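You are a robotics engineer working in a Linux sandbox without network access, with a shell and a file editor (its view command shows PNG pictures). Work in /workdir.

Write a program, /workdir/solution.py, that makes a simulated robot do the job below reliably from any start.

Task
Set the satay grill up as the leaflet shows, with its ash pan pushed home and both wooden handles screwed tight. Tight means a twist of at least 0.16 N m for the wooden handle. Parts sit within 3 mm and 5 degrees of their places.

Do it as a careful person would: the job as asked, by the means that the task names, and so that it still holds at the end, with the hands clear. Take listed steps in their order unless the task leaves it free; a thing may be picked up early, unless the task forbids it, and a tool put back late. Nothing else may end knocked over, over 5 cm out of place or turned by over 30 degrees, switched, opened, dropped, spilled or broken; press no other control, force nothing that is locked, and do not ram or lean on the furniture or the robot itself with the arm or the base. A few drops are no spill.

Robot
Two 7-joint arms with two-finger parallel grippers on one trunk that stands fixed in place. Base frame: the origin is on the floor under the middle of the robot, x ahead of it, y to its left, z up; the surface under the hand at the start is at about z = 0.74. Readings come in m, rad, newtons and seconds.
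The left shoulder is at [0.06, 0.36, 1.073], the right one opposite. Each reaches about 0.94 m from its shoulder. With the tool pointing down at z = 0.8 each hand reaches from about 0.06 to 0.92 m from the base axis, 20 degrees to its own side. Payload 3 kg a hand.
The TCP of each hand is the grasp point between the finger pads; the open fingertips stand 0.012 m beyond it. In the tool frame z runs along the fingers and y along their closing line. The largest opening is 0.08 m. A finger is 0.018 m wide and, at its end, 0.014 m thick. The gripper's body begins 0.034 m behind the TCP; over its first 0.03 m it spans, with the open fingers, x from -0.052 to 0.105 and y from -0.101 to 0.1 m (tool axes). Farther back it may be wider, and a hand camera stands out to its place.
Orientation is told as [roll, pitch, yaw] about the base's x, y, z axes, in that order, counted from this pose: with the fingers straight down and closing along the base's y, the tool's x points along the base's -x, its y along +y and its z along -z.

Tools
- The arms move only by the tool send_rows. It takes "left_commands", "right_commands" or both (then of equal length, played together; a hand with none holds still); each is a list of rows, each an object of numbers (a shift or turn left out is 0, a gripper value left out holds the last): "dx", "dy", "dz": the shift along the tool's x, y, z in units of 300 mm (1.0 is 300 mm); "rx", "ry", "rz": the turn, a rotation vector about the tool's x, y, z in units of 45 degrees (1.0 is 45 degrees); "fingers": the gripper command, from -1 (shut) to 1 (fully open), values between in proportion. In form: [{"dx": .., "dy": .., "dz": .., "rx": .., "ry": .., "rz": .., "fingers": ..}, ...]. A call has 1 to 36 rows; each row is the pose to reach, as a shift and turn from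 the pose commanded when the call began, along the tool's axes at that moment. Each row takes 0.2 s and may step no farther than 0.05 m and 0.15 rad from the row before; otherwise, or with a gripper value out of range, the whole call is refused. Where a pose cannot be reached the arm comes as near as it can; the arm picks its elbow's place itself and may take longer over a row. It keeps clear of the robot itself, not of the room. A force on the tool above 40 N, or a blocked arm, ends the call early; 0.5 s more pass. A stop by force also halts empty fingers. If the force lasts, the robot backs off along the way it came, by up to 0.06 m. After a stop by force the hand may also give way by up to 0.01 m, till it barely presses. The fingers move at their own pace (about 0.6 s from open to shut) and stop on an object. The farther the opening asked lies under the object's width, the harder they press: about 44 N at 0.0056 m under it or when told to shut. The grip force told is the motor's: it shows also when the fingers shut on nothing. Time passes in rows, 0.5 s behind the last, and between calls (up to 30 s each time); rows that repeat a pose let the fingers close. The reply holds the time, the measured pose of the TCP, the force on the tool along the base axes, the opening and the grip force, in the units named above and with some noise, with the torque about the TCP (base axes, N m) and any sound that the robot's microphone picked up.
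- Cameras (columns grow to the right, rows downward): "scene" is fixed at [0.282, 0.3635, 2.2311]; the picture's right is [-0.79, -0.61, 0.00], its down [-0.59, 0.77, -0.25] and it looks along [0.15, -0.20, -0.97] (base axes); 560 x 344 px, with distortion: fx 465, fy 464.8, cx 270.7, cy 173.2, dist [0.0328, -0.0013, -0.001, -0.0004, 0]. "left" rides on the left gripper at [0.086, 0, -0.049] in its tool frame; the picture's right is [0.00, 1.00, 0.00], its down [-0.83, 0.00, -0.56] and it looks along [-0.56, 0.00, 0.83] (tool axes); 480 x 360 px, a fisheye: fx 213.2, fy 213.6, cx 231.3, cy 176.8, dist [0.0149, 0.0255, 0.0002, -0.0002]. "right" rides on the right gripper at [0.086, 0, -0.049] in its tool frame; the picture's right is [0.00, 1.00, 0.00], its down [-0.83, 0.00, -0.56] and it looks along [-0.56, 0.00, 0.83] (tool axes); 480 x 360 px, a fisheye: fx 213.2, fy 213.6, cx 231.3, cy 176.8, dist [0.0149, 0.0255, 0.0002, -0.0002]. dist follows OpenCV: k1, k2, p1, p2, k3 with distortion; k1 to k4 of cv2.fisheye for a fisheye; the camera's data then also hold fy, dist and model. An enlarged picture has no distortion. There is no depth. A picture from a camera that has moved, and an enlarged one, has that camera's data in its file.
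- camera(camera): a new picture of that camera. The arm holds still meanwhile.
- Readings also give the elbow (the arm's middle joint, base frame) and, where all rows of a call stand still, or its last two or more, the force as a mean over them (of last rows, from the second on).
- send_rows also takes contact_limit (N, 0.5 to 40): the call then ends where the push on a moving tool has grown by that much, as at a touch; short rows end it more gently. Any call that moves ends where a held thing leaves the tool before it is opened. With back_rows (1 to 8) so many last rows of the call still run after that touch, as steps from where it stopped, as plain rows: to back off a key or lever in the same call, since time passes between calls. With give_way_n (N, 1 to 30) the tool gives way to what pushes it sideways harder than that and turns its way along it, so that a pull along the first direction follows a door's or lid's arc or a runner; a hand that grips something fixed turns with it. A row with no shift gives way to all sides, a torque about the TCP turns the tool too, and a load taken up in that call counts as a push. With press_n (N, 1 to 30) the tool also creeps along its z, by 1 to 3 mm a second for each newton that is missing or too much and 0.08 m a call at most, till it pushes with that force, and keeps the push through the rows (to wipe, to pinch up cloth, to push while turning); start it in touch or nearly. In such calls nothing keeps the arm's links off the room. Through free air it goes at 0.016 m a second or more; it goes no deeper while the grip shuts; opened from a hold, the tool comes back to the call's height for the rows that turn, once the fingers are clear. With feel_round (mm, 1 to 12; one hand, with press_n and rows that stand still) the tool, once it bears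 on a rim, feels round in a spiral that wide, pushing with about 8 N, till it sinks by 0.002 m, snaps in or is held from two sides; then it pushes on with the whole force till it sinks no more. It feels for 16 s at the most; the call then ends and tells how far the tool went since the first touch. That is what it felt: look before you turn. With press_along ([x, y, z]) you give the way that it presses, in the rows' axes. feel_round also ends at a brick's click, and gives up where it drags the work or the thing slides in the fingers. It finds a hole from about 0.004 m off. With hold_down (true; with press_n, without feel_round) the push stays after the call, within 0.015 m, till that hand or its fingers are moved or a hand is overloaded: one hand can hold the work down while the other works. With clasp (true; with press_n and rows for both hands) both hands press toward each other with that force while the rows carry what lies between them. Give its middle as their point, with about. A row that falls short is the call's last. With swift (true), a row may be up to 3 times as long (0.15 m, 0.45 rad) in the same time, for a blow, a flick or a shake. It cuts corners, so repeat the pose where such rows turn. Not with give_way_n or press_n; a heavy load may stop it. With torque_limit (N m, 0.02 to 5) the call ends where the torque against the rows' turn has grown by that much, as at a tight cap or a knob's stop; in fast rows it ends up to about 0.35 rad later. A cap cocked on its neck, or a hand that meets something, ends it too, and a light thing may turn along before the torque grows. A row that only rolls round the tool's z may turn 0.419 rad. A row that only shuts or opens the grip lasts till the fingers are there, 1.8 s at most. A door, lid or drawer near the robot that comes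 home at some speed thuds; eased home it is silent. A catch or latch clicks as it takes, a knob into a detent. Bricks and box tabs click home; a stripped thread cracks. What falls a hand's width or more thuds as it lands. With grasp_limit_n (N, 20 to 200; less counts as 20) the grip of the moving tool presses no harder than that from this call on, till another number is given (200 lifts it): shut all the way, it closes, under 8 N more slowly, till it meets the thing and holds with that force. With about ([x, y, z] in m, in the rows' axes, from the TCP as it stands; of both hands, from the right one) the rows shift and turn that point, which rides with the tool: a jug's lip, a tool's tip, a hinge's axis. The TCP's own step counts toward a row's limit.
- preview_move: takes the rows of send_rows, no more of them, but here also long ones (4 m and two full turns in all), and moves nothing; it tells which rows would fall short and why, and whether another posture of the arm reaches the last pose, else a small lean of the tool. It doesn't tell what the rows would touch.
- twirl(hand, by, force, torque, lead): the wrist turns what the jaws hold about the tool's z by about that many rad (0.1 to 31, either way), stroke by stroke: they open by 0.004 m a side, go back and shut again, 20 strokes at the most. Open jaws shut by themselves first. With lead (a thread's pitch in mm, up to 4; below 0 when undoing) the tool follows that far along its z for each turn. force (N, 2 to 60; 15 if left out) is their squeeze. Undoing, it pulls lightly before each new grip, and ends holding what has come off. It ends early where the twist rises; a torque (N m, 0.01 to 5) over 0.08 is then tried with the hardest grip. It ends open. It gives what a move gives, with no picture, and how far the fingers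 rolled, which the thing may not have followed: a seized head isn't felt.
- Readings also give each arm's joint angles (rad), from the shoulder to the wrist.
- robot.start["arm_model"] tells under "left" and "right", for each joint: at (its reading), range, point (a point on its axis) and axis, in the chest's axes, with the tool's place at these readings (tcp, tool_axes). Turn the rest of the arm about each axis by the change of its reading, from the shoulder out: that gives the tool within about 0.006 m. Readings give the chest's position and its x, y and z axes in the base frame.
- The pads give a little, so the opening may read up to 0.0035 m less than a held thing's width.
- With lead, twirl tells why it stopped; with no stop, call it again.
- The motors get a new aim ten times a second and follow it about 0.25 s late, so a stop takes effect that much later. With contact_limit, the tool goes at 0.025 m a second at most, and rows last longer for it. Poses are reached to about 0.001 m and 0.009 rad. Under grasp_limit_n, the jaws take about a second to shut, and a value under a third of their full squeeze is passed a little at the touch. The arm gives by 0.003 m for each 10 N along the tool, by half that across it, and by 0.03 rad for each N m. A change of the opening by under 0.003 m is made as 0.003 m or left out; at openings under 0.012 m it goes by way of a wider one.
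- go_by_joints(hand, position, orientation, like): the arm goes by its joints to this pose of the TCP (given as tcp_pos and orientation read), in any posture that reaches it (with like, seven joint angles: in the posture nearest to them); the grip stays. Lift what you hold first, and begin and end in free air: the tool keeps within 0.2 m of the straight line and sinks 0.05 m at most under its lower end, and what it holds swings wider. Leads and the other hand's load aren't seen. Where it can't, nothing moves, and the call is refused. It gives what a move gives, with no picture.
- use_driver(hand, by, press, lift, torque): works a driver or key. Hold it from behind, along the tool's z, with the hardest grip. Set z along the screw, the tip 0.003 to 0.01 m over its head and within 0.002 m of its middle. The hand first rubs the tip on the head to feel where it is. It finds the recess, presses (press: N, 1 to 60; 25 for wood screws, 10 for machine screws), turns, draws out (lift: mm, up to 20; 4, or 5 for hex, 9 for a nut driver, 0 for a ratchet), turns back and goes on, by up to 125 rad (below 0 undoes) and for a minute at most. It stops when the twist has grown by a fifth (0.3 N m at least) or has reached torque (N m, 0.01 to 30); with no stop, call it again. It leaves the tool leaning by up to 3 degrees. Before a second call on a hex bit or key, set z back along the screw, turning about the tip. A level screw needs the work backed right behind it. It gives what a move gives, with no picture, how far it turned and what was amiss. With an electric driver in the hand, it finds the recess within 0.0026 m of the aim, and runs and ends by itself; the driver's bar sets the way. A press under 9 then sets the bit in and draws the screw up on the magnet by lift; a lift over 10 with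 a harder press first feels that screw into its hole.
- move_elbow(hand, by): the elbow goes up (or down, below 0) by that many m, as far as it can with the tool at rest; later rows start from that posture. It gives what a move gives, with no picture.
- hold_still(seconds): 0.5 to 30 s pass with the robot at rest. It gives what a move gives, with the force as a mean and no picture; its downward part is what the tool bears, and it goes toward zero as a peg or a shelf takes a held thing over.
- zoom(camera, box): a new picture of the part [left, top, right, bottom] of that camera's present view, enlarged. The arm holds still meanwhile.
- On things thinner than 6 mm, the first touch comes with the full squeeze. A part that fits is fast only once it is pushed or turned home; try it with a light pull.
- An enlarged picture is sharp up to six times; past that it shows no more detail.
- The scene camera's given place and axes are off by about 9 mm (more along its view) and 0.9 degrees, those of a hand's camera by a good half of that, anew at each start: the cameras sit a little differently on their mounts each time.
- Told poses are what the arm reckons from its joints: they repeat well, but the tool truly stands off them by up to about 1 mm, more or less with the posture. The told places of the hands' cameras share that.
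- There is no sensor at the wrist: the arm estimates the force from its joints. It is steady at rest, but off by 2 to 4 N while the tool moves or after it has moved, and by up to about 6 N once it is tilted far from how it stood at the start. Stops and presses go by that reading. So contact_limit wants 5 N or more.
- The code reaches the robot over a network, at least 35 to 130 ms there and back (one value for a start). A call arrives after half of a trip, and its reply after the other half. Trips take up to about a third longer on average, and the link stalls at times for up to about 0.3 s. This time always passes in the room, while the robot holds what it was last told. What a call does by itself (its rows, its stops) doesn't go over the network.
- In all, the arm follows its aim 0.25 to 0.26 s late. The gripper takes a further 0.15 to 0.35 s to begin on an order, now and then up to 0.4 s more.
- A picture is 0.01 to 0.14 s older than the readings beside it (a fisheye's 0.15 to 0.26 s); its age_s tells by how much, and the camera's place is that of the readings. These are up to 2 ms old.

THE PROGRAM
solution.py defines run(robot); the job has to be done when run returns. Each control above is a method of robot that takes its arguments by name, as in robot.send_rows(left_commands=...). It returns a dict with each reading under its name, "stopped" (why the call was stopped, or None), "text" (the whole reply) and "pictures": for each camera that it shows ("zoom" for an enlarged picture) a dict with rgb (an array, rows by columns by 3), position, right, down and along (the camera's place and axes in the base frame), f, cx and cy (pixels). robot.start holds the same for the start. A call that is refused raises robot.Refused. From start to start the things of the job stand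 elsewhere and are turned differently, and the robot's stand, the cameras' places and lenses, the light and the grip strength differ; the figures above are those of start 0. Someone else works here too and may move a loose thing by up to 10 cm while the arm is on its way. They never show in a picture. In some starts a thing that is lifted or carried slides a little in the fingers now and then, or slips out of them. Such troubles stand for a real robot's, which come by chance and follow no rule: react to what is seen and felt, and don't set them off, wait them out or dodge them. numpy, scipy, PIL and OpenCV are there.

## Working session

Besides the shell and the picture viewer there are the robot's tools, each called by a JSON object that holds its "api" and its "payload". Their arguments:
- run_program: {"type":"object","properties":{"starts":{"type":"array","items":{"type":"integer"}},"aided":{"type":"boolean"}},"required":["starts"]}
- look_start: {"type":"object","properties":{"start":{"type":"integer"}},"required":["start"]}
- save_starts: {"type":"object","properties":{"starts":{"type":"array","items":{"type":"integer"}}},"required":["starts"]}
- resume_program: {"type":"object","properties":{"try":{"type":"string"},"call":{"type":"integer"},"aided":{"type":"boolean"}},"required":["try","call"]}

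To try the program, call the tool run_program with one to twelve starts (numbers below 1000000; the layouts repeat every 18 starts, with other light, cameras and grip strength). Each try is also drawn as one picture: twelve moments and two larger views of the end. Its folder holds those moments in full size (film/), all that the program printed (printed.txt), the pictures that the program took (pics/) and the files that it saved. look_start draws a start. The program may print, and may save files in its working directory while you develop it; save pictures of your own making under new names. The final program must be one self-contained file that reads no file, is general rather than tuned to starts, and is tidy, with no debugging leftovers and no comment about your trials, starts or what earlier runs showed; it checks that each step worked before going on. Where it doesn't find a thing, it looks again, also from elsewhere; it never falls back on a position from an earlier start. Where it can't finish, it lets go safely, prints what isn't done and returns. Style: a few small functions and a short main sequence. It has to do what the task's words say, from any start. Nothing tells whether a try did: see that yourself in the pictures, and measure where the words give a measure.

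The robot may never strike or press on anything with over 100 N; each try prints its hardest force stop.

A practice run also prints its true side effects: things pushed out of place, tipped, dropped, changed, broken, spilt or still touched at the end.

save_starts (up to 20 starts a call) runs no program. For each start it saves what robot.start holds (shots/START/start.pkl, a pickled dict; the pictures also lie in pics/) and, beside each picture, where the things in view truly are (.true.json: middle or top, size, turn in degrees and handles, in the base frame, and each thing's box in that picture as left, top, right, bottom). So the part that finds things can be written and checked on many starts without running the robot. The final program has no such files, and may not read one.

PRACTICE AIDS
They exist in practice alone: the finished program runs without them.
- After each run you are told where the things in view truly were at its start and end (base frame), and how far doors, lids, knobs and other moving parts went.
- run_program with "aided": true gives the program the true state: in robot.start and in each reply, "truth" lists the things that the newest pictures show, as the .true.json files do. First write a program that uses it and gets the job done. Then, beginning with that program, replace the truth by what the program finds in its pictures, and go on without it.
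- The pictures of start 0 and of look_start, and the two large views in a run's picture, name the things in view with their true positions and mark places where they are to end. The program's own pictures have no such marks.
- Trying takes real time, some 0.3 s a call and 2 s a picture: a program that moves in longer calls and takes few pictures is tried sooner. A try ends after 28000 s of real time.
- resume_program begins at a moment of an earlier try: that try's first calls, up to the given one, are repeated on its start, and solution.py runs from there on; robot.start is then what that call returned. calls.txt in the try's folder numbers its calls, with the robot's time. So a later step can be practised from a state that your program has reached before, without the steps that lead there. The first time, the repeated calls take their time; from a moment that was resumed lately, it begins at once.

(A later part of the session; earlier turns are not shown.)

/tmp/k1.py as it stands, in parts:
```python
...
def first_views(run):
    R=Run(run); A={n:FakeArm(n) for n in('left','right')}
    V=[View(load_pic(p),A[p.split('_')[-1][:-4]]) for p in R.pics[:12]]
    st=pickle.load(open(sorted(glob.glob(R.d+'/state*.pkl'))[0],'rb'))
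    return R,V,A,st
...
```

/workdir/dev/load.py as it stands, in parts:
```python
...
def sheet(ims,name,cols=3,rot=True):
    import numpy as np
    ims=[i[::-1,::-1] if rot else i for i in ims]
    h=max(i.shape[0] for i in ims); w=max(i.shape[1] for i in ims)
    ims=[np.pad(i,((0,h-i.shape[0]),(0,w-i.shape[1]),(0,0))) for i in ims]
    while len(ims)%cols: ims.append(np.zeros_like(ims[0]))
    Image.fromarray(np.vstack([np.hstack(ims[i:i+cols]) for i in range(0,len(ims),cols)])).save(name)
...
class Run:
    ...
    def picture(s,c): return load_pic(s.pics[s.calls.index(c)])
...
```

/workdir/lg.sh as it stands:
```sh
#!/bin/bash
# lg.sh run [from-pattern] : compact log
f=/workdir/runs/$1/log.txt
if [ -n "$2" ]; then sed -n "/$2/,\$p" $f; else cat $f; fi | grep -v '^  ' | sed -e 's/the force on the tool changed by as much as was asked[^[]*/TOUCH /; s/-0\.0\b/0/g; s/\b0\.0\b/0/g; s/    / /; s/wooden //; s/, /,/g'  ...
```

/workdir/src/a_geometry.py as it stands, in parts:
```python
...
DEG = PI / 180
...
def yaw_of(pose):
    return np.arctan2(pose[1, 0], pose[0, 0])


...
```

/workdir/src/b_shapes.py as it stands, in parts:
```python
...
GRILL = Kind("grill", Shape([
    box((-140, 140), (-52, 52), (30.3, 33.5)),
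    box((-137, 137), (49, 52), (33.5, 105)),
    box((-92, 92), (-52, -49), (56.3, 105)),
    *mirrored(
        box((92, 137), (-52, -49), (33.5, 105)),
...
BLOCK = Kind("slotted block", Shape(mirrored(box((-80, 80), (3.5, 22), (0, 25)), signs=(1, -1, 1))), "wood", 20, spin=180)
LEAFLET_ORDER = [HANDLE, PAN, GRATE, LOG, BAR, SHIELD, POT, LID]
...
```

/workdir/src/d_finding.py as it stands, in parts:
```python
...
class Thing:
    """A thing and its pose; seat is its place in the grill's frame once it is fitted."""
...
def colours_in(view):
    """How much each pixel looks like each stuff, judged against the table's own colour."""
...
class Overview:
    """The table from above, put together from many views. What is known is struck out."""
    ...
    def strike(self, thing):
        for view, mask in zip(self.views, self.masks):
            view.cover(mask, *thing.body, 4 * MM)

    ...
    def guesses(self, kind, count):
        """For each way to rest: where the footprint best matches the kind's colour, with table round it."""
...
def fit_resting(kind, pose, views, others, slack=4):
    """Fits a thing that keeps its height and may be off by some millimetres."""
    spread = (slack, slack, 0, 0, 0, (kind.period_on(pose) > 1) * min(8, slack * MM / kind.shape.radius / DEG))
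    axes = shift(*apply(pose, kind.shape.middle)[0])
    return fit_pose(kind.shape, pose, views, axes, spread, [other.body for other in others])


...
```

```bash
cd /workdir && cat dev/load.py; cat /tmp/o2.py; cat /tmp/s2.py; cat /tmp/t8.py; cat /tmp/all8.sh; ls runs | tail -40; nproc; free -g
```

```text
import sys,pickle,time,glob; sys.path.insert(0,'/workdir')
def source(parts='abcdefgh'): return ''.join(open(f).read() for f in sorted(glob.glob('/workdir/src/[%s]_*.py'%parts)))
def survey(s): return pickle.load(open(f'/workdir/runs/012_start{s}/survey.pkl' if s<9 else f'/workdir/runs/013_start{s+18}/survey.pkl','rb'))
from PIL import Image
def sheet(ims,name,cols=3,rot=True):
    import numpy as np
    ims=[i[::-1,::-1] if rot else i for i in ims]
    h=max(i.shape[0] for i in ims); w=max(i.shape[1] for i in ims)
    ims=[np.pad(i,((0,h-i.shape[0]),(0,w-i.shape[1]),(0,0))) for i in ims]
    while len(ims)%cols: ims.append(np.zeros_like(ims[0]))
    Image.fromarray(np.vstack([np.hstack(ims[i:i+cols]) for i in range(0,len(ims),cols)])).save(name)
def true_pose(t):
    n=t['name'].split()[-1]; P=flat(*t['centre'][:2],t['foot_top_z'][0],t['yaw']*DEG)
    if n=='grill': return n,GRILL,P@shift(y=0.0295)
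    if n=='pan': return n,PAN,P@shift(y=-0.033)
    if n=='handle': return n,HANDLE,(flat(*t['centre'],t['yaw']*DEG)@turn(y=-PI/2) if t['tilt']>45 else flat(*t['centre'],0))@shift(z=-0.0265)
    if n=='block': return n,BLOCK,P@turn(z=PI/2)
    S=dict(grate=GRATE,log=LOG,bar=BAR,shield=SHIELD,pot=POT,lid=LID).get(n)
    return n,S,P
def all_truth(D):
    T={}
    for v in D:
        for t in v.get('truth') or []: T[(t['name'],tuple(t['centre']))]=t
    return [x for x in map(true_pose,T.values()) if x[1]]
class FakeArm:
    def __init__(s,name): import numpy as np; s.name=name; s.side=1 if name=='left' else -1; s.mount_error=np.eye(4); s.hand=hand_shape(80); s.table_tint=None
def views_of(s,tags=('park',0,1,2,3,4)):
    A={n:FakeArm(n) for n in('left','right')}; D=[v for v in survey(s) if v['tag'] in tags]
    return [View(v['pic'],A[v['hand']]) for v in D],list(A.values()),all_truth([v for v in survey(s) if v['tag']!='leaflet'])
def world_of(s):
    W=World(None); d=pickle.load(open(f'/workdir/dev/world{s}.pkl','rb'))
    K={k.name:k for k in LEAFLET_ORDER+[GRILL,BLOCK]}
    W.things=[Thing(K[n],p) for n,p in d['things']]; W.heaps=d['heaps']; W.top=d['top']; return W
def draw_world(W,label=''):
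    R=W.relief(); h=R.floors[0][::3,::3].astype(float); im=cv2.applyColorMap((np.sqrt(h/280)*255).clip(0,255).astype(np.uint8),cv2.COLORMAP_TURBO)[...,::-1].copy(); im[W.top==0]=40
    im=im[::-1,::-1][20:300,40:580].copy(); cv2.putText(im,str(label),(5,25),0,0.8,(255,255,255),2); return im
def load_pic(path):
    import json, numpy as np
    d=json.load(open(path.replace('.png','.json'))); d['rgb']=np.array(Image.open(path).convert('RGB')); return d
def overlay(view,bodies,box=None,k=3):
    import numpy as np, cv2
    im=cv2.resize(view.picture['rgb'],None,fx=k,fy=k,interpolation=cv2.INTER_CUBIC); im=(255*(im/255.)**0.7).astype(np.uint8)
    for (shape,pose),col in zip(bodies,[(255,0,0),(0,255,0),(0,255,255),(255,0,255),(255,255,0)]*4):
        P=inv(view.pose)@pose; i=shape.outline(inv(P)[:3,3]); pts=apply(P,shape.points[i]); pts=pts[pts[:,2]>0.005]
        for u,v in (view.pixels(pts)+0.5)*k-0.5: cv2.circle(im,(int(round(u)),int(round(v))),1,col,-1)
    return im if box is None else im[box[1]*k:box[3]*k,box[0]*k:box[2]*k]
def run_views(run):
    """{call: View} for a run, with its calibration, and the fits that it made"""
    import numpy as np, os
    d=f'/workdir/runs/{run}'; calls=[int(l.split()[0]) for l in open(d+'/calls.txt') if l.split()[-1]=='camera']
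    pics=[p for p in sorted(glob.glob(d+'/pics/*.png')) if not os.path.basename(p).startswith('000') and 'zoom' not in p]
    st=pickle.load(open(sorted(glob.glob(d+'/state*.pkl'))[0],'rb')); A={}
    for n,(m,t) in zip(('left','right'),st['arms']): A[n]=FakeArm(n); A[n].mount_error=m; A[n].table_tint=t
    class Lazy(dict):
        def __missing__(s,c):
            p=pics[calls.index(c)]; s[c]=View(load_pic(p),A[p.split('_')[-1][:-4]]); return s[c]
    V=Lazy(); V.calls=calls
    return V,pickle.load(open(d+'/fits.pkl','rb'))
def run_fits(run):
    """views, and fits as dicts with the true centre"""
    import re, numpy as np
    V,F=run_views(run); K={k.name:k for k in LEAFLET_ORDER+[GRILL,BLOCK]}; out=[]
    L=[l for l in open(f'/workdir/runs/{run}/log.txt') if '    fit ' in l]; assert len(L)==len(F)
    for f,l in zip(F,L):
        m=re.search(r'err (\[.*?\]) tilt (\S+)/\S+ yaw (\S+)/',l); k=K[f[1]]
        out.append(dict(call=f[0],kind=k,init=f[2],pose=f[3],axes=f[4],spread=f[5],who=l.split()[3],n=len(f[6]),more=f[8:],
            true=None if not m else apply(f[3],k.shape.middle)[0]-np.array(eval(m[1]))*MM,tilt=m and float(m[2]),yaw=m and float(m[3])))
    return V,out
def recalibrate(run,V):
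    G=pickle.load(open(sorted(glob.glob(f'/workdir/runs/{run}/state*.pkl'))[0],'rb'))['things'][0][1]
    W=[V[c] for c in V.calls[:12]]
    for v in W: v.hand=(hand_shape(80),v.tool)
    G,q,E=calibrate(W,G); G,q,E=max((G,q,E),calibrate(W,G),key=lambda r:r[1])
    for a,e in E.items(): a.mount_error=e
    return G

class Run:
    """A run of the newer log format: its views by call, and its fits with views, blocks and truth."""
    def __init__(s,run):
        import re, os, numpy as np
        s.d=d=f'/workdir/runs/{run}'; s.K={k.name:k for k in LEAFLET_ORDER+[GRILL,BLOCK]}
        s.calls=[int(l.split()[0]) for l in open(d+'/calls.txt') if l.split()[-1] in('camera','zoom')]
        s.pics=[p for p in sorted(glob.glob(d+'/pics/*.png')) if not os.path.basename(p).startswith('000')]
        s.calls=s.calls[-len(s.pics):]
        F=pickle.load(open(d+'/fits.pkl','rb')) or []; L=[l for l in open(d+'/log.txt') if '    fit ' in l]; assert len(L)==len(F); s.fits=[]; s.cache={}
        for f,l in zip(F,L):
            m=re.search(r'err (\[.*?\]) tilt (\S+)/\S+ yaw (\S+)/',l); k=s.K[f[1]]
            s.fits.append(dict(call=f[0],kind=k,init=f[2],pose=f[3],axes=f[4],spread=f[5],who=l.split()[3],poses=f[6],tools=f[7],blocks=f[8],q=float(l.split(' q ')[1].split()[0]),
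                true=None if not m else apply(f[3],k.shape.middle)[0]-np.array(eval(m[1]))*MM,tilt=m and float(m[2]),yaw=m and float(m[3])))
    def picture(s,c): return load_pic(s.pics[s.calls.index(c)])
    def blocks(s,f): return [(s.K[n].shape if isinstance(n,str) else hand_shape(n),P) for n,P in f['blocks']]
    def views(s,f):
        import numpy as np
        out=[]; i=s.calls.index(f['call'])
        for P,T in zip(f['poses'],f['tools']):
            c=min(s.calls[max(0,i-1):i+1][::-1],key=lambda c:round(norm(np.array(s.picture(c)['position'])-(T@CAMERA)[:3,3]),3))
            a=FakeArm('left'); v=View(s.picture(c),a); a.mount_error=inv(v.told)@P
            hands=[(n,B) for n,B in f['blocks'] if not isinstance(n,str) and norm(B[:3,3]-T[:3,3])<0.003]
            v.hand=(hand_shape(hands[0][0] if hands else f['kind'].grasps[0].opening//2*2 if f['kind'].grasps else 14),v.tool); out.append(v)
        return out
    def at(s,call,who=None): return [f for f in s.fits if f['call']==call and who in(None,f['who'])][-1]
exec(open('/workdir/dev/load.py').read()); exec(source('abcde'))
# o2.py run:call[:who] ... : raw and overlaid crops round the fitted thing
ims=[]
for a in sys.argv[1:]:
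    run,c,*who=a.split(':'); R=Run(run); f=R.at(int(c),*who)
    for v in R.views(f):
        px=v.pixels(apply(inv(v.pose)@f['pose'],f['kind'].shape.cloud)); lo=np.maximum(px.min(0)-25,0).astype(int); hi=np.minimum(px.max(0)+25,v.picture['rgb'].shape[1::-1]).astype(int)
        k=max(1,min(6,int(960/(hi-lo).max()))); bx=(*lo,*hi)
        ims+=[overlay(v,[],bx,k),overlay(v,[(f['kind'].shape,f['pose'])],bx,k)]
sheet(ims,'pics/a.png',2,False)
exec(open('/workdir/dev/load.py').read()); exec(source('abcdefg'))
import re
np.set_printoptions(suppress=True,linewidth=200)
rows=[]
for run in sys.argv[2:]:
    R=Run(run); G=None
    L=open(R.d+'/log.txt').read()
    pushes={int(m[1])+3 for m in re.finditer(r'\[(\d+) \d+s\] PUSH_HOME',L)}
    stops={int(m[1])+2:m[2] for m in re.finditer(r'\[(\d+) \d+s\]    send_rows \{.contact_limit.: 1\d\} stopped in row (\d+)',L)}
    for i,f in enumerate(R.fits):
        if f['kind'] is GRILL: G=f['pose']; Gt=f['true']; gy=f['yaw']
        if f['kind'].name.split()[-1] in sys.argv[1].split(',') and ((f['who']=='refit_load' and f['call'] in pushes) or f['who']=='check_seated'):
            if f['who']=='refit_load' and R.fits[i+1]['q']>f['q']: f=R.fits[i+1]
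            k=f['kind']; w=inv(G)@f['pose']
            S=min((s@p for s in k.seats for p in k.spins),key=lambda S:sum(gap(S,w)))
            e=twist_of(inv(shift(*apply(S,k.shape.middle)[0]))@w@inv(S)@shift(*apply(S,k.shape.middle)[0]))/MM_AND_DEG
            tr=''
            if f['true'] is not None and Gt is not None: tr=((turn(z=-yaw_of(G))[:3,:3]@(f['true']-Gt)+GRILL.shape.middle-apply(S,k.shape.middle)[0])/MM).round(1).tolist()
            rows.append((k.name,'%s %s %d %s q%.2f %s true %s tilt %s %s'%(k.name.split()[-1],run[-2:],f['call'],f['who'][:5],f['q'],e.round(1).tolist(),tr,f['tilt'],'T'+stops[f['call']] if f['call'] in stops else '')))
for r in sorted(rows,key=lambda r:r[0]): print(r[1].replace(', ',',').replace('-0.0','0').replace('0.0,','0,'))
exec(open('/workdir/dev/load.py').read()); exec(source('abcdefg'))
fm=lambda P:'(%.2f %.2f %.0f)'%(P[0,3],P[1,3],yaw_of(P)/DEG)
def perform(W,m):
    t=m.thing; g=[i for i,x in enumerate(t.kind.grasps) if x is m.grasp][0]
    out.append('%s %s%d%s'%(t.kind.name.split()[-1][:3],m.arm.name[0],g,'' if m.seat is not None else '>%.2f,%.2f'%tuple(m.end[:2,3]))); t.pose,t.seat=m.end,m.seat
def carry_grill(W,c):
    out.append('CARRY %s %s %.0f'%(fm(c.path[-1]),(c.grips[0][:3,3]*1000).round().astype(int).tolist(),(c.path[0][2,3]-TABLE)*1000)); W.put_grill(on_table(c.path[-1]))
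def rehearse(W):
    bring_grill_near(W); im=draw_world(W,s)
    for kind in LEAFLET_ORDER:
        if kind is BAR: bring_grill_near(W)
        try: install(W,kind)
        except Trouble as e:
            out.append(kind.name+' FAIL')
            for t in W.loose(kind): t.seat=W.free_seats(kind)[0]; t.pose=W.grill.pose@t.seat
    return im
if __name__=='__main__':
  ims=[]
  for s in map(int,sys.argv[1:]):
    W=world_of(s); out=[fm(W.grill.pose)]; t0=time.time(); ims.append(rehearse(W))
    print(s,' | '.join(out),round(time.time()-t0),flush=True)
  sheet(ims,'pics/w%s.png'%sys.argv[1],3,False)
cd /workdir; export OMP_NUM_THREADS=1 OPENBLAS_NUM_THREADS=1; python /tmp/t8.py 0 1 2 3 4 5 6 7 8 > /tmp/a1.txt 2>&1 & python /tmp/t8.py 9 10 11 12 13 14 15 16 17 > /tmp/a2.txt 2>&1; wait; cat /tmp/a1.txt /tmp/a2.txt | sed 's/, /,/g; s/ | /|/g' | cut -c1-620
012_start5
012_start6
012_start7
012_start8
013_start27
013_start28
013_start29
013_start30
013_start31
013_start32
013_start33
013_start34
013_start35
014_start12
014_start14
015_start0
015_start12
015_start14
015_start9
016_start13
016_start14
017_start14
018_start37
018_start40
018_start41
018_start42
018_start43
018_start45
019_start54
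019_start56
019_start57
019_start62
019_start64
019_start65
019_start66
019_start67
019_start68
019_start69
019_start70
019_start71
2
               total        used        free      shared  buff/cache   available
Mem:               3           0           3           0           0           3
Swap:              0           0           0
```

```bash
cd /workdir && ./lg.sh 019_start64 | grep -v " fit \|side grill\| wide \|stops so far" | cut -c1-230 | head -120; ls runs/019_start64 runs/019_start64/film | head -60
```

```text
[0 0s] START 16:50:26 vm 2 /workdir/runs/019_start64
[0 0s] SURVEY
[28 68s]   found [('grill',''),('grate',''),('pan',''),('log',''),('log',''),('pot',''),('lid',''),('handle',''),('handle',''),('bar',''),('bar','')] [[5.1,-5.5,-1.3,-0.3,0.6,-0.2],[1.7,-5.3,2.1,0.1,-0.7,-0.5]]
[28 68s] PICK ash pan right grasp [0] from [0.588,0.06,0.74] to [0.7,-0.5,0.74] spot dq [[-0.1,0.1],[-0.1,0.1]]
[39 113s] PUT_ASIDE
[47 127s] PICK charcoal log left grasp [4] from [0.657,0.243,0.74] to [0.6,0.5,0.74] spot dq [[-0.1,0.1],[-2.2,2.1]]
[49 137s] go_by_joints {'before': [-1.361,-0.963,0.759,2.634,0.939,1.504,-2.004],'after': [-0.361,-0.675,-0.045,2.709,0.365,1.061,-1.511]}  UNTWIST [([-2.7,-1.3,0.4],0.037)]
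[61 153s] PUT_ASIDE
[66 160s] send_rows {'contact_limit': 10} stopped in row 4 (left hand): TOUCH [([-0.9,0.6,0.4],0.0386)]
[66 160s] TROUBLE in put_aside the charcoal log could not be put down
[66 160s] LET_GO
[76 175s] SURVEY
[104 246s] go_by_joints {'before': [-2.403,1.271,2.159,2.676,-0.716,1.255,-0.63],'after': [-0.365,-0.681,-0.044,2.712,0.367,1.061,-1.524]}  UNTWIST [([-2.5,0.6,-0.2],0.0798)]
[105 246s]   found [('grill',''),('grate',''),('pan',''),('log',''),('log',''),('pot',''),('lid',''),('handle',''),('handle',''),('bar',''),('bar','')] [[5.1,-5.5,-1.3,-0.3,0.6,-0.2],[1.7,-5.3,2.1,0.1,-0.7,-0.5
[105 246s] PICK charcoal log left grasp [4] from [0.658,0.243,0.74] to [0.6,0.45,0.74] spot dq [[-0.8,0.7],[0.1,0]]
[114 289s] PUT_ASIDE
[120 301s] CARRY_GRILL
[142 345s] PICK handle right grasp [6] from [0.692,-0.311,0.756] to [0.6,-0.45,0.74] spot dq [[-2.1,2.0],[0.3,-0.3]]
[155 367s] PUT_ASIDE
[164 385s] PICK handle right grasp [0] from [0.6,-0.45,0.74] to [0.675,-0.143,0.82] seat dq [[-0.7,0.7],[-0.7,0.8]]
[176 406s] FIT_IN
[182 414s] FEEL_ONTO_STUD right
[184 417s] SCREW_TIGHT right handle
[187 492s] twirl {'hand': 'right','by': 25,'lead': 1.25,'torque': 0.3} the twist at the wrist rose to the torque asked for fingers rolled: 18.326 / strokes: 8 [([-1.2,1.3,0.4],0.049)]
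[190 494s] PICK handle right grasp [4] from [0.815,-0.411,0.756] to [0.613,-0.523,0.756] spot dq [[-0.7,0.6],[0.2,-0.2]]
[201 511s] PUT_ASIDE
[208 522s] PICK handle right grasp [6] from [0.613,-0.523,0.756] to [0.598,-0.072,0.798] spot dq [[-0.7,0.6],[-0.5,0.5]]
[219 541s] send_rows {} stopped in row 6 (right hand): the held thing left the tool; the commanded pose is now the  [([-0.6,1.5,-0.4],0)]
[219 541s] TROUBLE in pick the right hand did not get where it was sent (stopped in row 6 (right hand): the held thing left the tool; the commanded pose is now the measured one)
[219 541s] LET_GO
[223 547s] SURVEY
[225 558s] go_by_joints {'before': [2.049,0.813,-2.562,2.665,0.789,1.316,-1.873],'after': [-0.354,-0.681,-0.049,2.716,0.356,1.049,-1.508]}  UNTWIST [([-2.6,1.0,0],0.0141)]
[239 592s] go_by_joints {'before': [-1.845,-0.927,0.937,2.473,0.983,1.623,-2.278],'after': [-0.625,-0.49,-0.028,2.557,0.382,1.117,-1.772]}  UNTWIST [([-0.4,0.8,2.2],0.08)]
[253 628s] go_by_joints {'before': [-2.414,1.255,2.164,2.679,-0.707,1.243,-0.641],'after': [-0.365,-0.682,-0.042,2.716,0.361,1.056,-1.52]}  UNTWIST [([-3.4,-0.1,-0.6],0.08)]
[254 628s]   found [('grill',''),('handle','S'),('grate',''),('pan',''),('log',''),('log',''),('pot',''),('lid',''),('handle',''),('bar',''),('bar','')] [[5.1,-5.5,-1.3,-0.3,0.6,-0.2],[1.7,-5.3,2.1,0.1,-0.7,-0.
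[254 628s] CARRY_GRILL
[269 689s] send_rows {} stopped in row 31 (left hand): the held thing left the tool; the commanded pose is now the  [([0,1.4,1.4],0),([-2.8,-0.1,-9.9],0.003)]
[270 691s] send_rows {'contact_limit': 25} stopped in row 6 (left hand): TOUCH [([-0.6,1.5,3.7],0),([-4.1,-1.1,-9.0],0.003)]
[270 691s] TROUBLE in carry_grill the grill could not be carried (stopped in row 31 (left hand): the held thing left the tool; the commanded pose is now the measured one)
[270 691s] LET_GO
[274 698s] SURVEY
[304 771s] TROUBLE in survey the grill was not found
[304 771s] LET_GO
[308 781s] SURVEY
[321 814s] go_by_joints {'before': [-1.874,-0.967,0.951,2.477,1.011,1.646,-2.304],'after': [-0.621,-0.49,-0.028,2.562,0.38,1.105,-1.777]}  UNTWIST [([0.2,-0.5,1.1],0.0797)]
[335 844s] TROUBLE in survey the grill was not found
[335 844s] LET_GO
[339 853s] SURVEY
[365 916s] go_by_joints {'before': [-1.489,-1.08,0.829,2.628,1.019,1.616,-2.073],'after': [-0.36,-0.682,-0.044,2.719,0.361,1.045,-1.515]}  UNTWIST [([-3.3,0.3,0.4],0.0795)]
[366 916s] TROUBLE in survey the grill was not found
[366 916s] LET_GO
[370 925s] SURVEY
[383 958s] go_by_joints {'before': [-1.794,-0.867,0.916,2.477,0.942,1.569,-2.251],'after': [-0.635,-0.485,-0.017,2.552,0.38,1.122,-1.78]}  UNTWIST [([-0.2,0,3.0],0.0797)]
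[397 995s] go_by_joints {'before': [-2.454,1.197,2.182,2.683,-0.649,1.201,-0.689],'after': [-0.367,-0.679,-0.04,2.714,0.37,1.052,-1.529]}  UNTWIST [([-1.9,0.6,-0.5],0.0795)]
[398 995s] TROUBLE in survey the grill was not found
[398 995s] LET_GO
[402 1005s] END 17:36:28 cpu 177
runs/019_start64:
calls.txt
film
film.png
fits.pkl
log.txt
pics
printed.txt
solution.py
state028.pkl
state047.pkl
state105.pkl
state142.pkl
state164.pkl
state190.pkl
state208.pkl
state254.pkl

runs/019_start64/film:
00_0s.png
01_29s.png
02_59s.png
03_119s.png
04_153s.png
05_196s.png
06_247s.png
07_328s.png
08_492s.png
09_659s.png
10_821s.png
11_1005s.png
```

View /workdir/runs/019_start64/film.png

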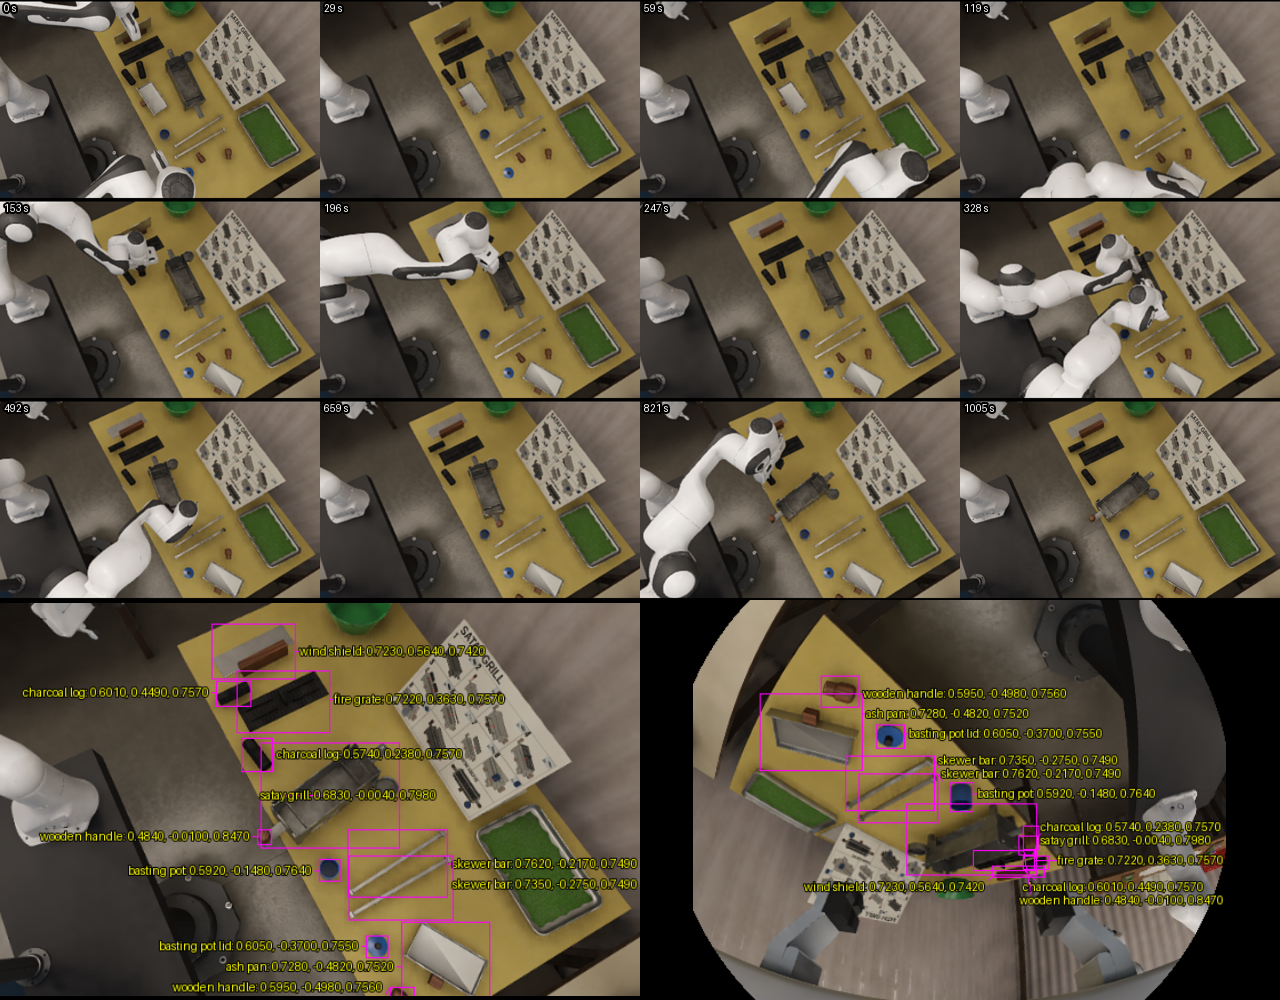

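```bash
cd /workdir && cat runs/019_start64/printed.txt; ls runs/019_start64/pics | head -40; cat /tmp/k1.py; cat /tmp/t5.py
```

```text
the charcoal log could not be put down
the right hand did not get where it was sent (stopped in row 6 (right hand): the held thing left the tool; the commanded pose is now the measured one)
the grill could not be carried (stopped in row 31 (left hand): the held thing left the tool; the commanded pose is now the measured one)
the grill was not found
the grill was not found
the grill was not found
the grill was not found
not done: wooden handle, ash pan, fire grate, charcoal log, skewer bar, wind shield, basting pot, pot lid
000_left.json
000_left.png
000_right.json
000_right.png
000_scene.json
000_scene.png
005_left.json
005_left.png
008_left.json
008_left.png
012_left.json
012_left.png
015_left.json
015_left.png
017_left.json
017_left.png
020_left.json
020_left.png
022_right.json
022_right.png
025_right.json
025_right.png
029_right.json
029_right.png
032_right.json
032_right.png
034_right.json
034_right.png
037_right.json
037_right.png
042_right.json
042_right.png
046_right.json
046_right.png
051_right.json
051_right.png
054_right.json
054_right.png
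069_left.json
069_left.png
exec(open('/workdir/dev/load.py').read()); exec(source('abcdefg'))
np.set_printoptions(suppress=True,precision=2,linewidth=200)
def first_views(run):
    R=Run(run); A={n:FakeArm(n) for n in('left','right')}
    V=[View(load_pic(p),A[p.split('_')[-1][:-4]]) for p in R.pics[:12]]
    st=pickle.load(open(sorted(glob.glob(R.d+'/state*.pkl'))[0],'rb'))
    return R,V,A,st
if __name__=='__main__':
  for run in sorted(glob.glob('runs/01[89]_*')):
    R,V,A,st=first_views(run[5:])
    out=[]
    for n,(m,t) in zip(A,st['arms']):
        E=[(apply(f['pose'],f['kind'].shape.middle)[0]-f['true'])[2]/MM for f in R.fits if f['who']=='refit_load' and len(f['poses'])==1 and f['true'] is not None and f['kind'] in(HANDLE,LOG,POT,LID) and R.pics[R.calls.index(f['call'])].endswith(n+'.png')]
        Q=[f['q'] for f in R.fits if f['who']=='refit' and f['kind'] is HANDLE and R.pics[R.calls.index(f['call'])].endswith(n+'.png')]
        out.append('%s zerr %.1f q %.2f'%((twist_of(m)/MM_AND_DEG).round(1),np.median(E) if E else 0,np.mean(Q) if Q else 0))
    print(run[-2:],*out)
exec(open('/workdir/dev/load.py').read()); exec(source('abcde'))
np.set_printoptions(suppress=True,linewidth=200)
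def cmp(kind,pose,T):
    n=kind.name.split()[-1]; c=apply(pose,kind.shape.middle)[0]
    t=min([x for x in T if x[0]==n],key=lambda x:norm(apply(x[2],kind.shape.middle)[0]-c),default=None)
    if t is None: return 'none'
    ax=2 if n=='handle' else 0
    d=(np.arctan2(pose[1,ax],pose[0,ax])-np.arctan2(t[2][1,ax],t[2][0,ax]))/DEG; per=kind.period_on(pose); d=(d+per/2)%per-per/2
    e=(c-apply(t[2],kind.shape.middle)[0])*1000
    return '%s %.1f'%(n,norm(e))+('(%.0f)!!'%d if norm(e)>3 or abs(d)>4 else '')
for s in map(int,sys.argv[1:]):
    t0=time.time(); V,A,T=views_of(s,(0,1,2,3,4,'park')); V=V[5::-1]+V[:5:-1]; P=Overview(V)
    R=[calibrate(V,p) for p,_ in P.guesses(GRILL,3)]
    G,q,E=max(R,key=lambda r:r[1]); G,q,E=max((G,q,E),calibrate(V,G),key=lambda r:r[1])
    for a in A: a.mount_error=E[a]
    things=[Thing(GRILL,G)]; P=Overview(V); P.strike(things[0]); out=[cmp(GRILL,G,T)]
    for kind in (GRATE,PAN,LOG,LOG,POT,LID,HANDLE,HANDLE,BAR,BAR,BLOCK):
        t=P.find(kind,things); out.append(cmp(kind,t.pose,T) if t else kind.name+' MISSING')
        if t: things.append(t); P.strike(t)
    B=things[-1].pose; p,q=fit_pose(SHIELD.shape,B@place(0,0,8),V,B,(15,1,0,0,0,0.5),[t.body for t in things]); out.append(cmp(SHIELD,p,T)+' q%.2f'%q); things.append(Thing(SHIELD,p)); P.strike(things[-1])
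    H=P.heaps(); print(s,', '.join(out),round(time.time()-t0))
    pickle.dump(dict(things=[(t.kind.name,t.pose) for t in things],heaps=H,top=P.top),open(f'dev/world{s}.pkl','wb'))
```

```bash
cd /workdir && cat > /tmp/b1.py <<'EOF'
exec(open('/tmp/k1.py').read().split("if __name__")[0])
R,V,A,st=first_views('019_start64')
for n,(m,t) in zip(A,st['arms']): A[n].mount_error=m; A[n].table_tint=t; print(t)
ims=[]
for v in V[3:6]:
    c=colours_in(v); ims.append(v.picture['rgb']); 
for v in V[3:6]:
    c=colours_in(v); ims.append((np.dstack([c['wood'],c['table'],c['blue']])*255).astype(np.uint8))
sheet(ims,'pics/a.png',3)
K={k.name:k for k in LEAFLET_ORDER+[GRILL,BLOCK]}
things=[Thing(K[n],p) for n,p,s in st['things']]
O=Overview(V)
for t in things: O.strike(t)
for pose,score in O.guesses(BLOCK,3):
    f,q=fit_resting(BLOCK,pose,V,things); print(pose[:3,3],yaw_of(pose)/DEG,score,q,q*score**.5)
EOF
python /tmp/b1.py
```

```text
[ 0.15  4.79 -0.57]
[ 0.19  4.79 -0.6 ]
[0.73 0.47 0.74] 3.0 0.21361122 0.5736040609137056 0.26510886537847184
[0.71 0.47 0.74] 3.0 0.18316111 0.5733615221987315 0.24538340578623605
[0.75 0.47 0.74] 6.000000000000001 0.1811364 0.5668242372152986 0.24124108358007362
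```

View /workdir/pics/a.png

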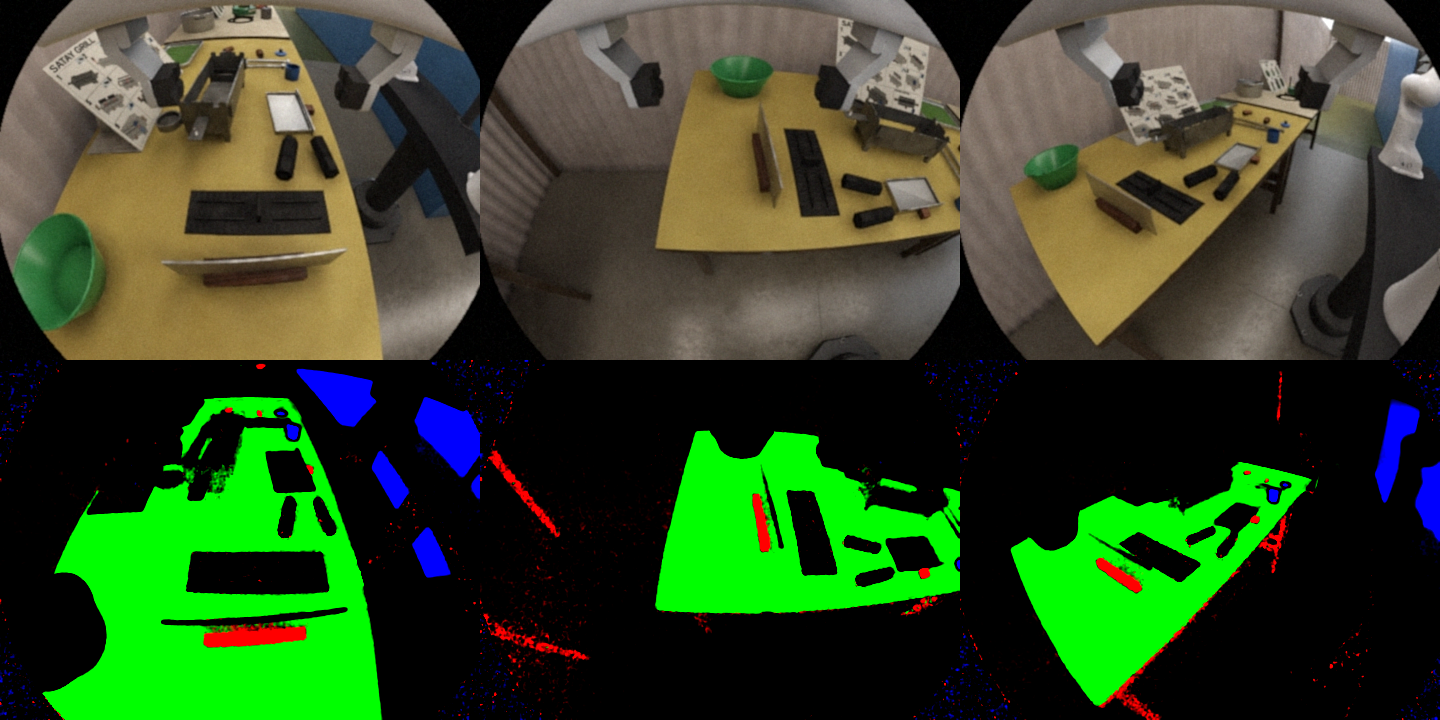

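```bash
cd /workdir && for s in 54 71; do echo == $s; ./lg.sh 019_start$s | grep -v " fit \|side grill\| wide \|stops so far\|UNTWIST" | cut -c1-200 | tail -32; done; echo == 65;  ./lg.sh 019_start65 | grep -v "side grill\| wide \|stops so far\|UNTWIST" | cut -c1-260 | head -60
```

```text
== 54
[217 659s] PUSH_HOME left
[224 669s] PICK fire grate left grasp [0] from [0.668,0.404,0.74] to [0.715,0.099,0.803] seat dq [[-2.6,2.6],[0.1,0]]
[236 691s] FIT_IN
[237 696s] send_rows {} stopped in row 21 (left hand): the held thing left the tool; the commanded pose is now the  [([-0.7,1.6,-0.2],0)]
[237 696s] TROUBLE in fit_in the left hand did not get where it was sent (stopped in row 21 (left hand): the held thing left the tool; the commanded pose is now the measured one)
[237 696s] LET_GO
[241 700s] SURVEY
[271 774s]   found [('grill',''),('handle','S'),('pan','S'),('handle','S'),('log',''),('log',''),('pot',''),('lid',''),('bar',''),('bar',''),('block',''),('shield','')] [[4.9,-2.8,-3.7,-0.2,0.4,-0.1],
[271 774s] CARRY_GRILL
[279 820s] send_rows {'contact_limit': 10} stopped in row 4 (left hand): TOUCH [([1.0,0.9,0],0.014)]
[279 820s] TROUBLE in carry_grill the hand met something on its way to the grill's wall
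[279 820s] LET_GO
[283 826s] SURVEY
[314 904s]   found [('grill',''),('handle','S'),('pan','S'),('handle','S'),('log',''),('log',''),('pot',''),('lid',''),('bar',''),('bar',''),('block',''),('shield','')] [[4.9,-2.8,-3.7,-0.2,0.4,-0.1],
[314 904s] CARRY_GRILL
[318 946s] send_rows {}  right hand out of reach,approached as far as the arm can: row 19 (row 19: the arm would meet the other arm; short by 0.004 m and 0 rad) / [[-2.283,-0.976,2.239,1.384,0.791,1.1
[324 951s] send_rows {'contact_limit': 10} stopped in row 3 (left hand): TOUCH [([0.7,0.9,-1.1],0.014)]
[324 951s] TROUBLE in carry_grill the hand met something on its way to the grill's wall
[324 951s] LET_GO
[328 956s] SURVEY
[360 1038s]   found [('grill',''),('handle','S'),('pan','S'),('handle','S'),('log',''),('log',''),('pot',''),('lid',''),('bar',''),('bar',''),('block',''),('shield','')] [[4.9,-2.8,-3.7,-0.2,0.4,-0.1]
[360 1038s] CARRY_GRILL
[368 1084s] send_rows {'contact_limit': 10} stopped in row 4 (left hand): TOUCH [([-0.4,1.1,-0.1],0.014)]
[368 1084s] TROUBLE in carry_grill the hand met something on its way to the grill's wall
[368 1084s] LET_GO
[372 1089s] SURVEY
[404 1172s]   found [('grill',''),('handle','S'),('pan','S'),('handle','S'),('log',''),('log',''),('pot',''),('lid',''),('bar',''),('bar',''),('block',''),('shield','')] [[4.9,-2.8,-3.7,-0.2,0.4,-0.1]
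[404 1172s] CARRY_GRILL
[414 1219s] send_rows {'contact_limit': 10} stopped in row 4 (left hand): TOUCH [([-0.7,0.9,0.1],0.0137)]
[414 1219s] TROUBLE in carry_grill the hand met something on its way to the grill's wall
[414 1219s] LET_GO
[418 1224s] END 17:50:00 cpu 275
== 71
[204 582s] PUSH_HOME left
[205 586s] send_rows {'contact_limit': 10} stopped in row 15 (left hand): TOUCH [([0.1,-2.4,-0.1],0.0382)]
[211 590s] PICK charcoal log left grasp [3] from [0.47,0.401,0.74] to [0.543,0.098,0.805] seat dq [[-2.0,2.0],[0.3,-0.3]]
[222 605s] FIT_IN
[228 613s] PUSH_HOME left
[235 621s] PICK skewer bar right grasp [22] from [0.361,-0.27,0.74] to [0.514,0.17,0.841] seat dq [[-0.9,0.9],[0.3,-0.3]]
[246 644s] FIT_IN
[257 657s] PUSH_HOME right
[264 664s] PICK skewer bar right grasp [1] from [0.557,-0.072,0.74] to [0.571,0.17,0.841] seat dq [[-0.5,0.5],[-0.3,0.4]]
[275 680s] FIT_IN
[276 685s] send_rows {} stopped in row 22 (right hand): the held thing left the tool; the commanded pose is now th  [([0,0.4,1.5],0)]
[276 685s] TROUBLE in fit_in the right hand did not get where it was sent (stopped in row 22 (right hand): the held thing left the tool; the commanded pose is now the measured one)
[276 685s] LET_GO
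[280 689s] SURVEY
[309 761s]   found [('grill',''),('grate','S'),('pan','S'),('log','S'),('log','S'),('handle','S'),('handle','S'),('bar','S'),('pot',''),('lid',''),('block',''),('shield','')] [[-0.3,-3.0,0.2,-0.7,0.3,
[309 761s] LET_GO
[313 784s] SURVEY
[340 849s]   found [('grill',''),('grate','S'),('pan','S'),('log','S'),('log','S'),('handle','S'),('handle','S'),('bar','S'),('pot',''),('lid',''),('bar',''),('block',''),('shield','')] [[-0.3,-3.0,0.
[340 849s] LET_GO
[344 872s] SURVEY
[372 942s]   found [('grill',''),('grate','S'),('pan','S'),('log','S'),('log','S'),('handle','S'),('handle','S'),('bar','S'),('pot',''),('lid',''),('block',''),('shield','')] [[-0.3,-3.0,0.2,-0.7,0.3,
[372 942s] LET_GO
[376 968s] SURVEY
[403 1035s]   found [('grill',''),('grate','S'),('pan','S'),('log','S'),('log','S'),('handle','S'),('handle','S'),('bar','S'),('pot',''),('lid',''),('bar',''),('block',''),('shield','')] [[-0.3,-3.0,0
[403 1035s] LET_GO
[407 1060s] SURVEY
[435 1132s]   found [('grill',''),('grate','S'),('pan','S'),('log','S'),('log','S'),('handle','S'),('handle','S'),('bar','S'),('pot',''),('lid',''),('block',''),('shield','')] [[-0.3,-3.0,0.2,-0.7,0.3
[435 1132s] LET_GO
[439 1155s] SURVEY
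[466 1223s]   found [('grill',''),('grate','S'),('pan','S'),('log','S'),('log','S'),('handle','S'),('handle','S'),('bar','S'),('pot',''),('lid',''),('block',''),('shield','')] [[-0.3,-3.0,0.2,-0.7,0.3
[466 1223s] LET_GO
[470 1247s] END 17:51:31 cpu 197
== 65
[0 0s] START 16:51:06 vm 2 /workdir/runs/019_start65
[0 0s] SURVEY
[28 68s]   found [('grill',''),('grate',''),('pan',''),('log',''),('log',''),('pot',''),('lid',''),('handle',''),('handle',''),('bar',''),('bar',''),('block',''),('shield','')] [[3.8,1.1,6.7,0.1,0.1,0.3],[-0.4,
[28 68s] CARRY_GRILL
[34 111s] fit refit grill q 0.83 chg [0.7,0.2,0,0,0,0.2] err [0.7,-0.2,0] tilt 0/0 yaw 85.0/85.7
[49 140s] fit refit grill q 0.80 chg [-0.1,-1.3,0,0,0,0] err [-0.1,0.2,0] tilt 0/0 yaw 180.0/180.0
[49 140s] CARRY_GRILL
[59 166s] fit refit grill q 0.83 chg [0.4,-0.2,0,0,0,0.1] err [0.3,-0.1,0] tilt 0/0 yaw 180.0/-179.9
[74 196s] fit refit grill q 0.75 chg [0.1,0.1,0,0,0,0.1] err [0.6,0.1,0] tilt 0/0 yaw -90.0/-89.9
[74 196s] PICK handle right grasp [6] from [0.802,-0.328,0.756] to [0.55,-0.3,0.74] spot dq [[0.4,-0.5],[-2.7,2.2]]
[79 211s] fit refit handle q 0.87 chg [-0.3,0.1,0,0,0,0.5] err [1.4,-0.7,0] tilt 90/90.0 yaw -26.0/-54.1
[83 215s] fit refit handle q 0.74 chg [-0.1,0.4,0,0,0,0.2] err [1.4,-0.3,0] tilt 90/90.0 yaw -26.0/-53.9
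[87 220s] fit refit_load handle q 0.75 chg [0.6,0.2,-0.5,0,0.1,0] err [0.9,-0.4,0.2] tilt 90/90.0 yaw 63.0/-120.0
[87 220s] PUT_ASIDE
[89 226s] fit refit_load handle q 0.98 chg [0.8,0.6,-0.4,0,0.1,0] err [0.5,-0.9,0.2] tilt 0/0.2 yaw -118.0/-119.8
[93 232s] PICK handle right grasp [0] from [0.55,-0.3,0.74] to [0.726,-0.087,0.82] seat dq [[0.8,-0.8],[-2.1,2.1]]
[97 246s] fit refit handle q 0.88 chg [0.5,1.3,0,0,0,0] err [0.5,-0.7,0] tilt 0/0 yaw -118.0/180.0
[99 248s] fit refit handle q 0.81 chg [0.2,0,0,0,0,0] err [0.8,-0.7,0] tilt 0/0 yaw -118.0/180.0
[103 253s] fit refit_load handle q 0.89 chg [0,-0.1,1.1,0.1,-1.0,0] err [1.3,-0.2,-0.8] tilt 0/0.9 yaw -120.0/-179.8
[103 253s] FIT_IN
[106 257s] fit own grill q 0.91 chg [-0.3,-0.7,0.2,0,0,-0.1] err [1.2,0,0.1] tilt 0/0.1 yaw -90.0/-90.2
[106 257s] fit refit_load handle q 0.90 chg [-0.2,-0.5,0.1,0.1,-0.2,0] err [0.9,-0.3,-0.4] tilt 1/0.3 yaw -151.0/150.0
[107 259s] FEEL_ONTO_STUD right
[109 262s] SCREW_TIGHT right handle
[111 346s] twirl {'hand': 'right','by': 25,'lead': 1.25,'torque': 0.3} the twist at the wrist rose to the torque asked for fingers rolled: 18.78 / strokes: 9 [([-0.1,-0.5,0],0.049)]
[114 348s] fit own grill q 0.80 chg [0,-1.8,-0.2,0,0,0.1] err [-0.4,-1.1,-0.2] tilt 0/0 yaw -90.0/-90.2
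[114 348s] fit check_seated handle q 0.89 chg [-0.2,-0.2,-0.4,-0.7,0.8,0] err [0.8,-1.1,-1.5] tilt 0/1.1 yaw -150.0/149.8
[114 348s] PICK handle right grasp [10] from [0.843,-0.145,0.756] to [0.563,-0.327,0.756] spot dq [[0.8,-0.8],[-2.4,2.0]]
[118 361s] fit refit handle q 0.96 chg [-0.1,-0.1,0,0,0,0.1] err [0,-0.2,0] tilt 90/90.0 yaw 150.0/121.8
[119 363s] send_rows {}  the right forearm leant on something,up to 18 N [([0,-1.2,1.9],0.0409)]
[120 364s] send_rows {}  the right forearm leant on something,up to 40 N / hardest press of base,trunk or arm so far: 39 N [([-0.5,-0.5,1.9],0.0409)]
[121 365s] send_rows {} stopped in row 2 (right hand): the arm was blocked (forearm on something outside); the com the right forearm leant on something,up to 43 N / hardest press of base,trunk or arm so far: 42
[121 365s] TROUBLE in pick the right hand did not get where it was sent (stopped in row 2 (right hand): the arm was blocked (forearm on something outside); the commanded pose is now the measured one)
[121 365s] LET_GO
[125 370s] SURVEY
[154 440s]   found [('grill',''),('handle','S'),('grate',''),('pan',''),('log',''),('log',''),('pot',''),('lid',''),('handle',''),('bar',''),('bar',''),('block',''),('shield','')] [[3.8,1.1,6.7,0.1,0.1,0.3],[-0
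[154 440s] PICK handle right grasp [10] from [0.843,-0.145,0.756] to [0.563,-0.327,0.756] spot dq [[0.1,-0.1],[0.1,0]]
[157 477s] fit refit handle q 0.93 chg [-0.3,-0.3,0,0,0,0.5] err [0.1,-0.4,0] tilt 90/90.0 yaw 150.0/121.7
[161 480s] fit refit handle q 0.92 chg [-0.2,0.4,0,0,0,0] err [-0.2,0,0] tilt 90/90.0 yaw 150.0/121.8
[162 483s] TROUBLE in pick the hand met something on its way to the handle
[162 483s] LET_GO
[166 490s] SURVEY
[195 564s]   found [('grill',''),('handle','S'),('grate',''),('pan',''),('log',''),('log',''),('pot',''),('lid',''),('handle',''),('bar',''),('bar',''),('block',''),('shield','')] [[3.8,1.1,6.7,0.1,0.1,0.3],[-0
[195 564s] PICK handle right grasp [10] from [0.843,-0.145,0.756] to [0.563,-0.327,0.756] spot dq [[-0.7,0.6],[0.1,0]]
[198 601s] fit refit handle q 0.94 chg [-0.5,0.1,0,0,0,0.8] err [-0.3,-0.1,0] tilt 90/90.0 yaw 150.0/121.7
[201 603s] fit refit handle q 0.98 chg [-0.2,0.3,0,0,0,0.1] err [-0.5,0.2,0] tilt 90/90.0 yaw 150.0/121.7
[202 606s] TROUBLE in pick the hand met something on its way to the handle
[202 606s] LET_GO
[206 612s] SURVEY
[236 689s]   found [('grill',''),('handle','S'),('grate',''),('pan',''),('log',''),('log',''),('pot',''),('lid',''),('handle',''),('bar',''),('bar',''),('block',''),('shield','')] [[3.8,1.1,6.7,0.1,0.1,0.3],[-0
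[236 689s] PICK handle right grasp [10] from [0.843,-0.145,0.756] to [0.563,-0.327,0.756] spot dq [[0,0],[0.1,0]]
[239 726s] fit refit handle q 0.93 chg [-0.1,0.4,0,0,0,0.2] err [0,0.1,0] tilt 90/90.0 yaw 150.0/121.5
[241 727s] fit refit handle q 0.96 chg [-0.3,0.1,0,0,0,0.2] err [-0.3,0.1,0] tilt 90/90.0 yaw 150.0/121.7
[242 730s] TROUBLE in pick the hand met something on its way to the handle
[242 730s] LET_GO
[246 736s] SURVEY
[275 810s]   found [('grill',''),('handle','S'),('grate',''),('pan',''),('log',''),('log',''),('pot',''),('lid',''),('handle',''),('bar',''),('bar',''),('block',''),('shield','')] [[3.8,1.1,6.7,0.1,0.1,0.3],[-0
[275 810s] PICK handle right grasp [10] from [0.843,-0.145,0.756] to [0.563,-0.327,0.756] spot dq [[-0.7,0.7],[0.1,0]]
[278 847s] fit refit handle q 0.92 chg [-0.3,-0.7,0,0,0,0.6] err [0.2,-1.0,0] tilt 90/90.0 yaw 150.0/121.8
[282 850s] fit refit handle q 0.94 chg [-0.5,1.5,0,0,0,-0.4] err [-0.3,0.5,0] tilt 90/90.0 yaw 150.0/121.3
```

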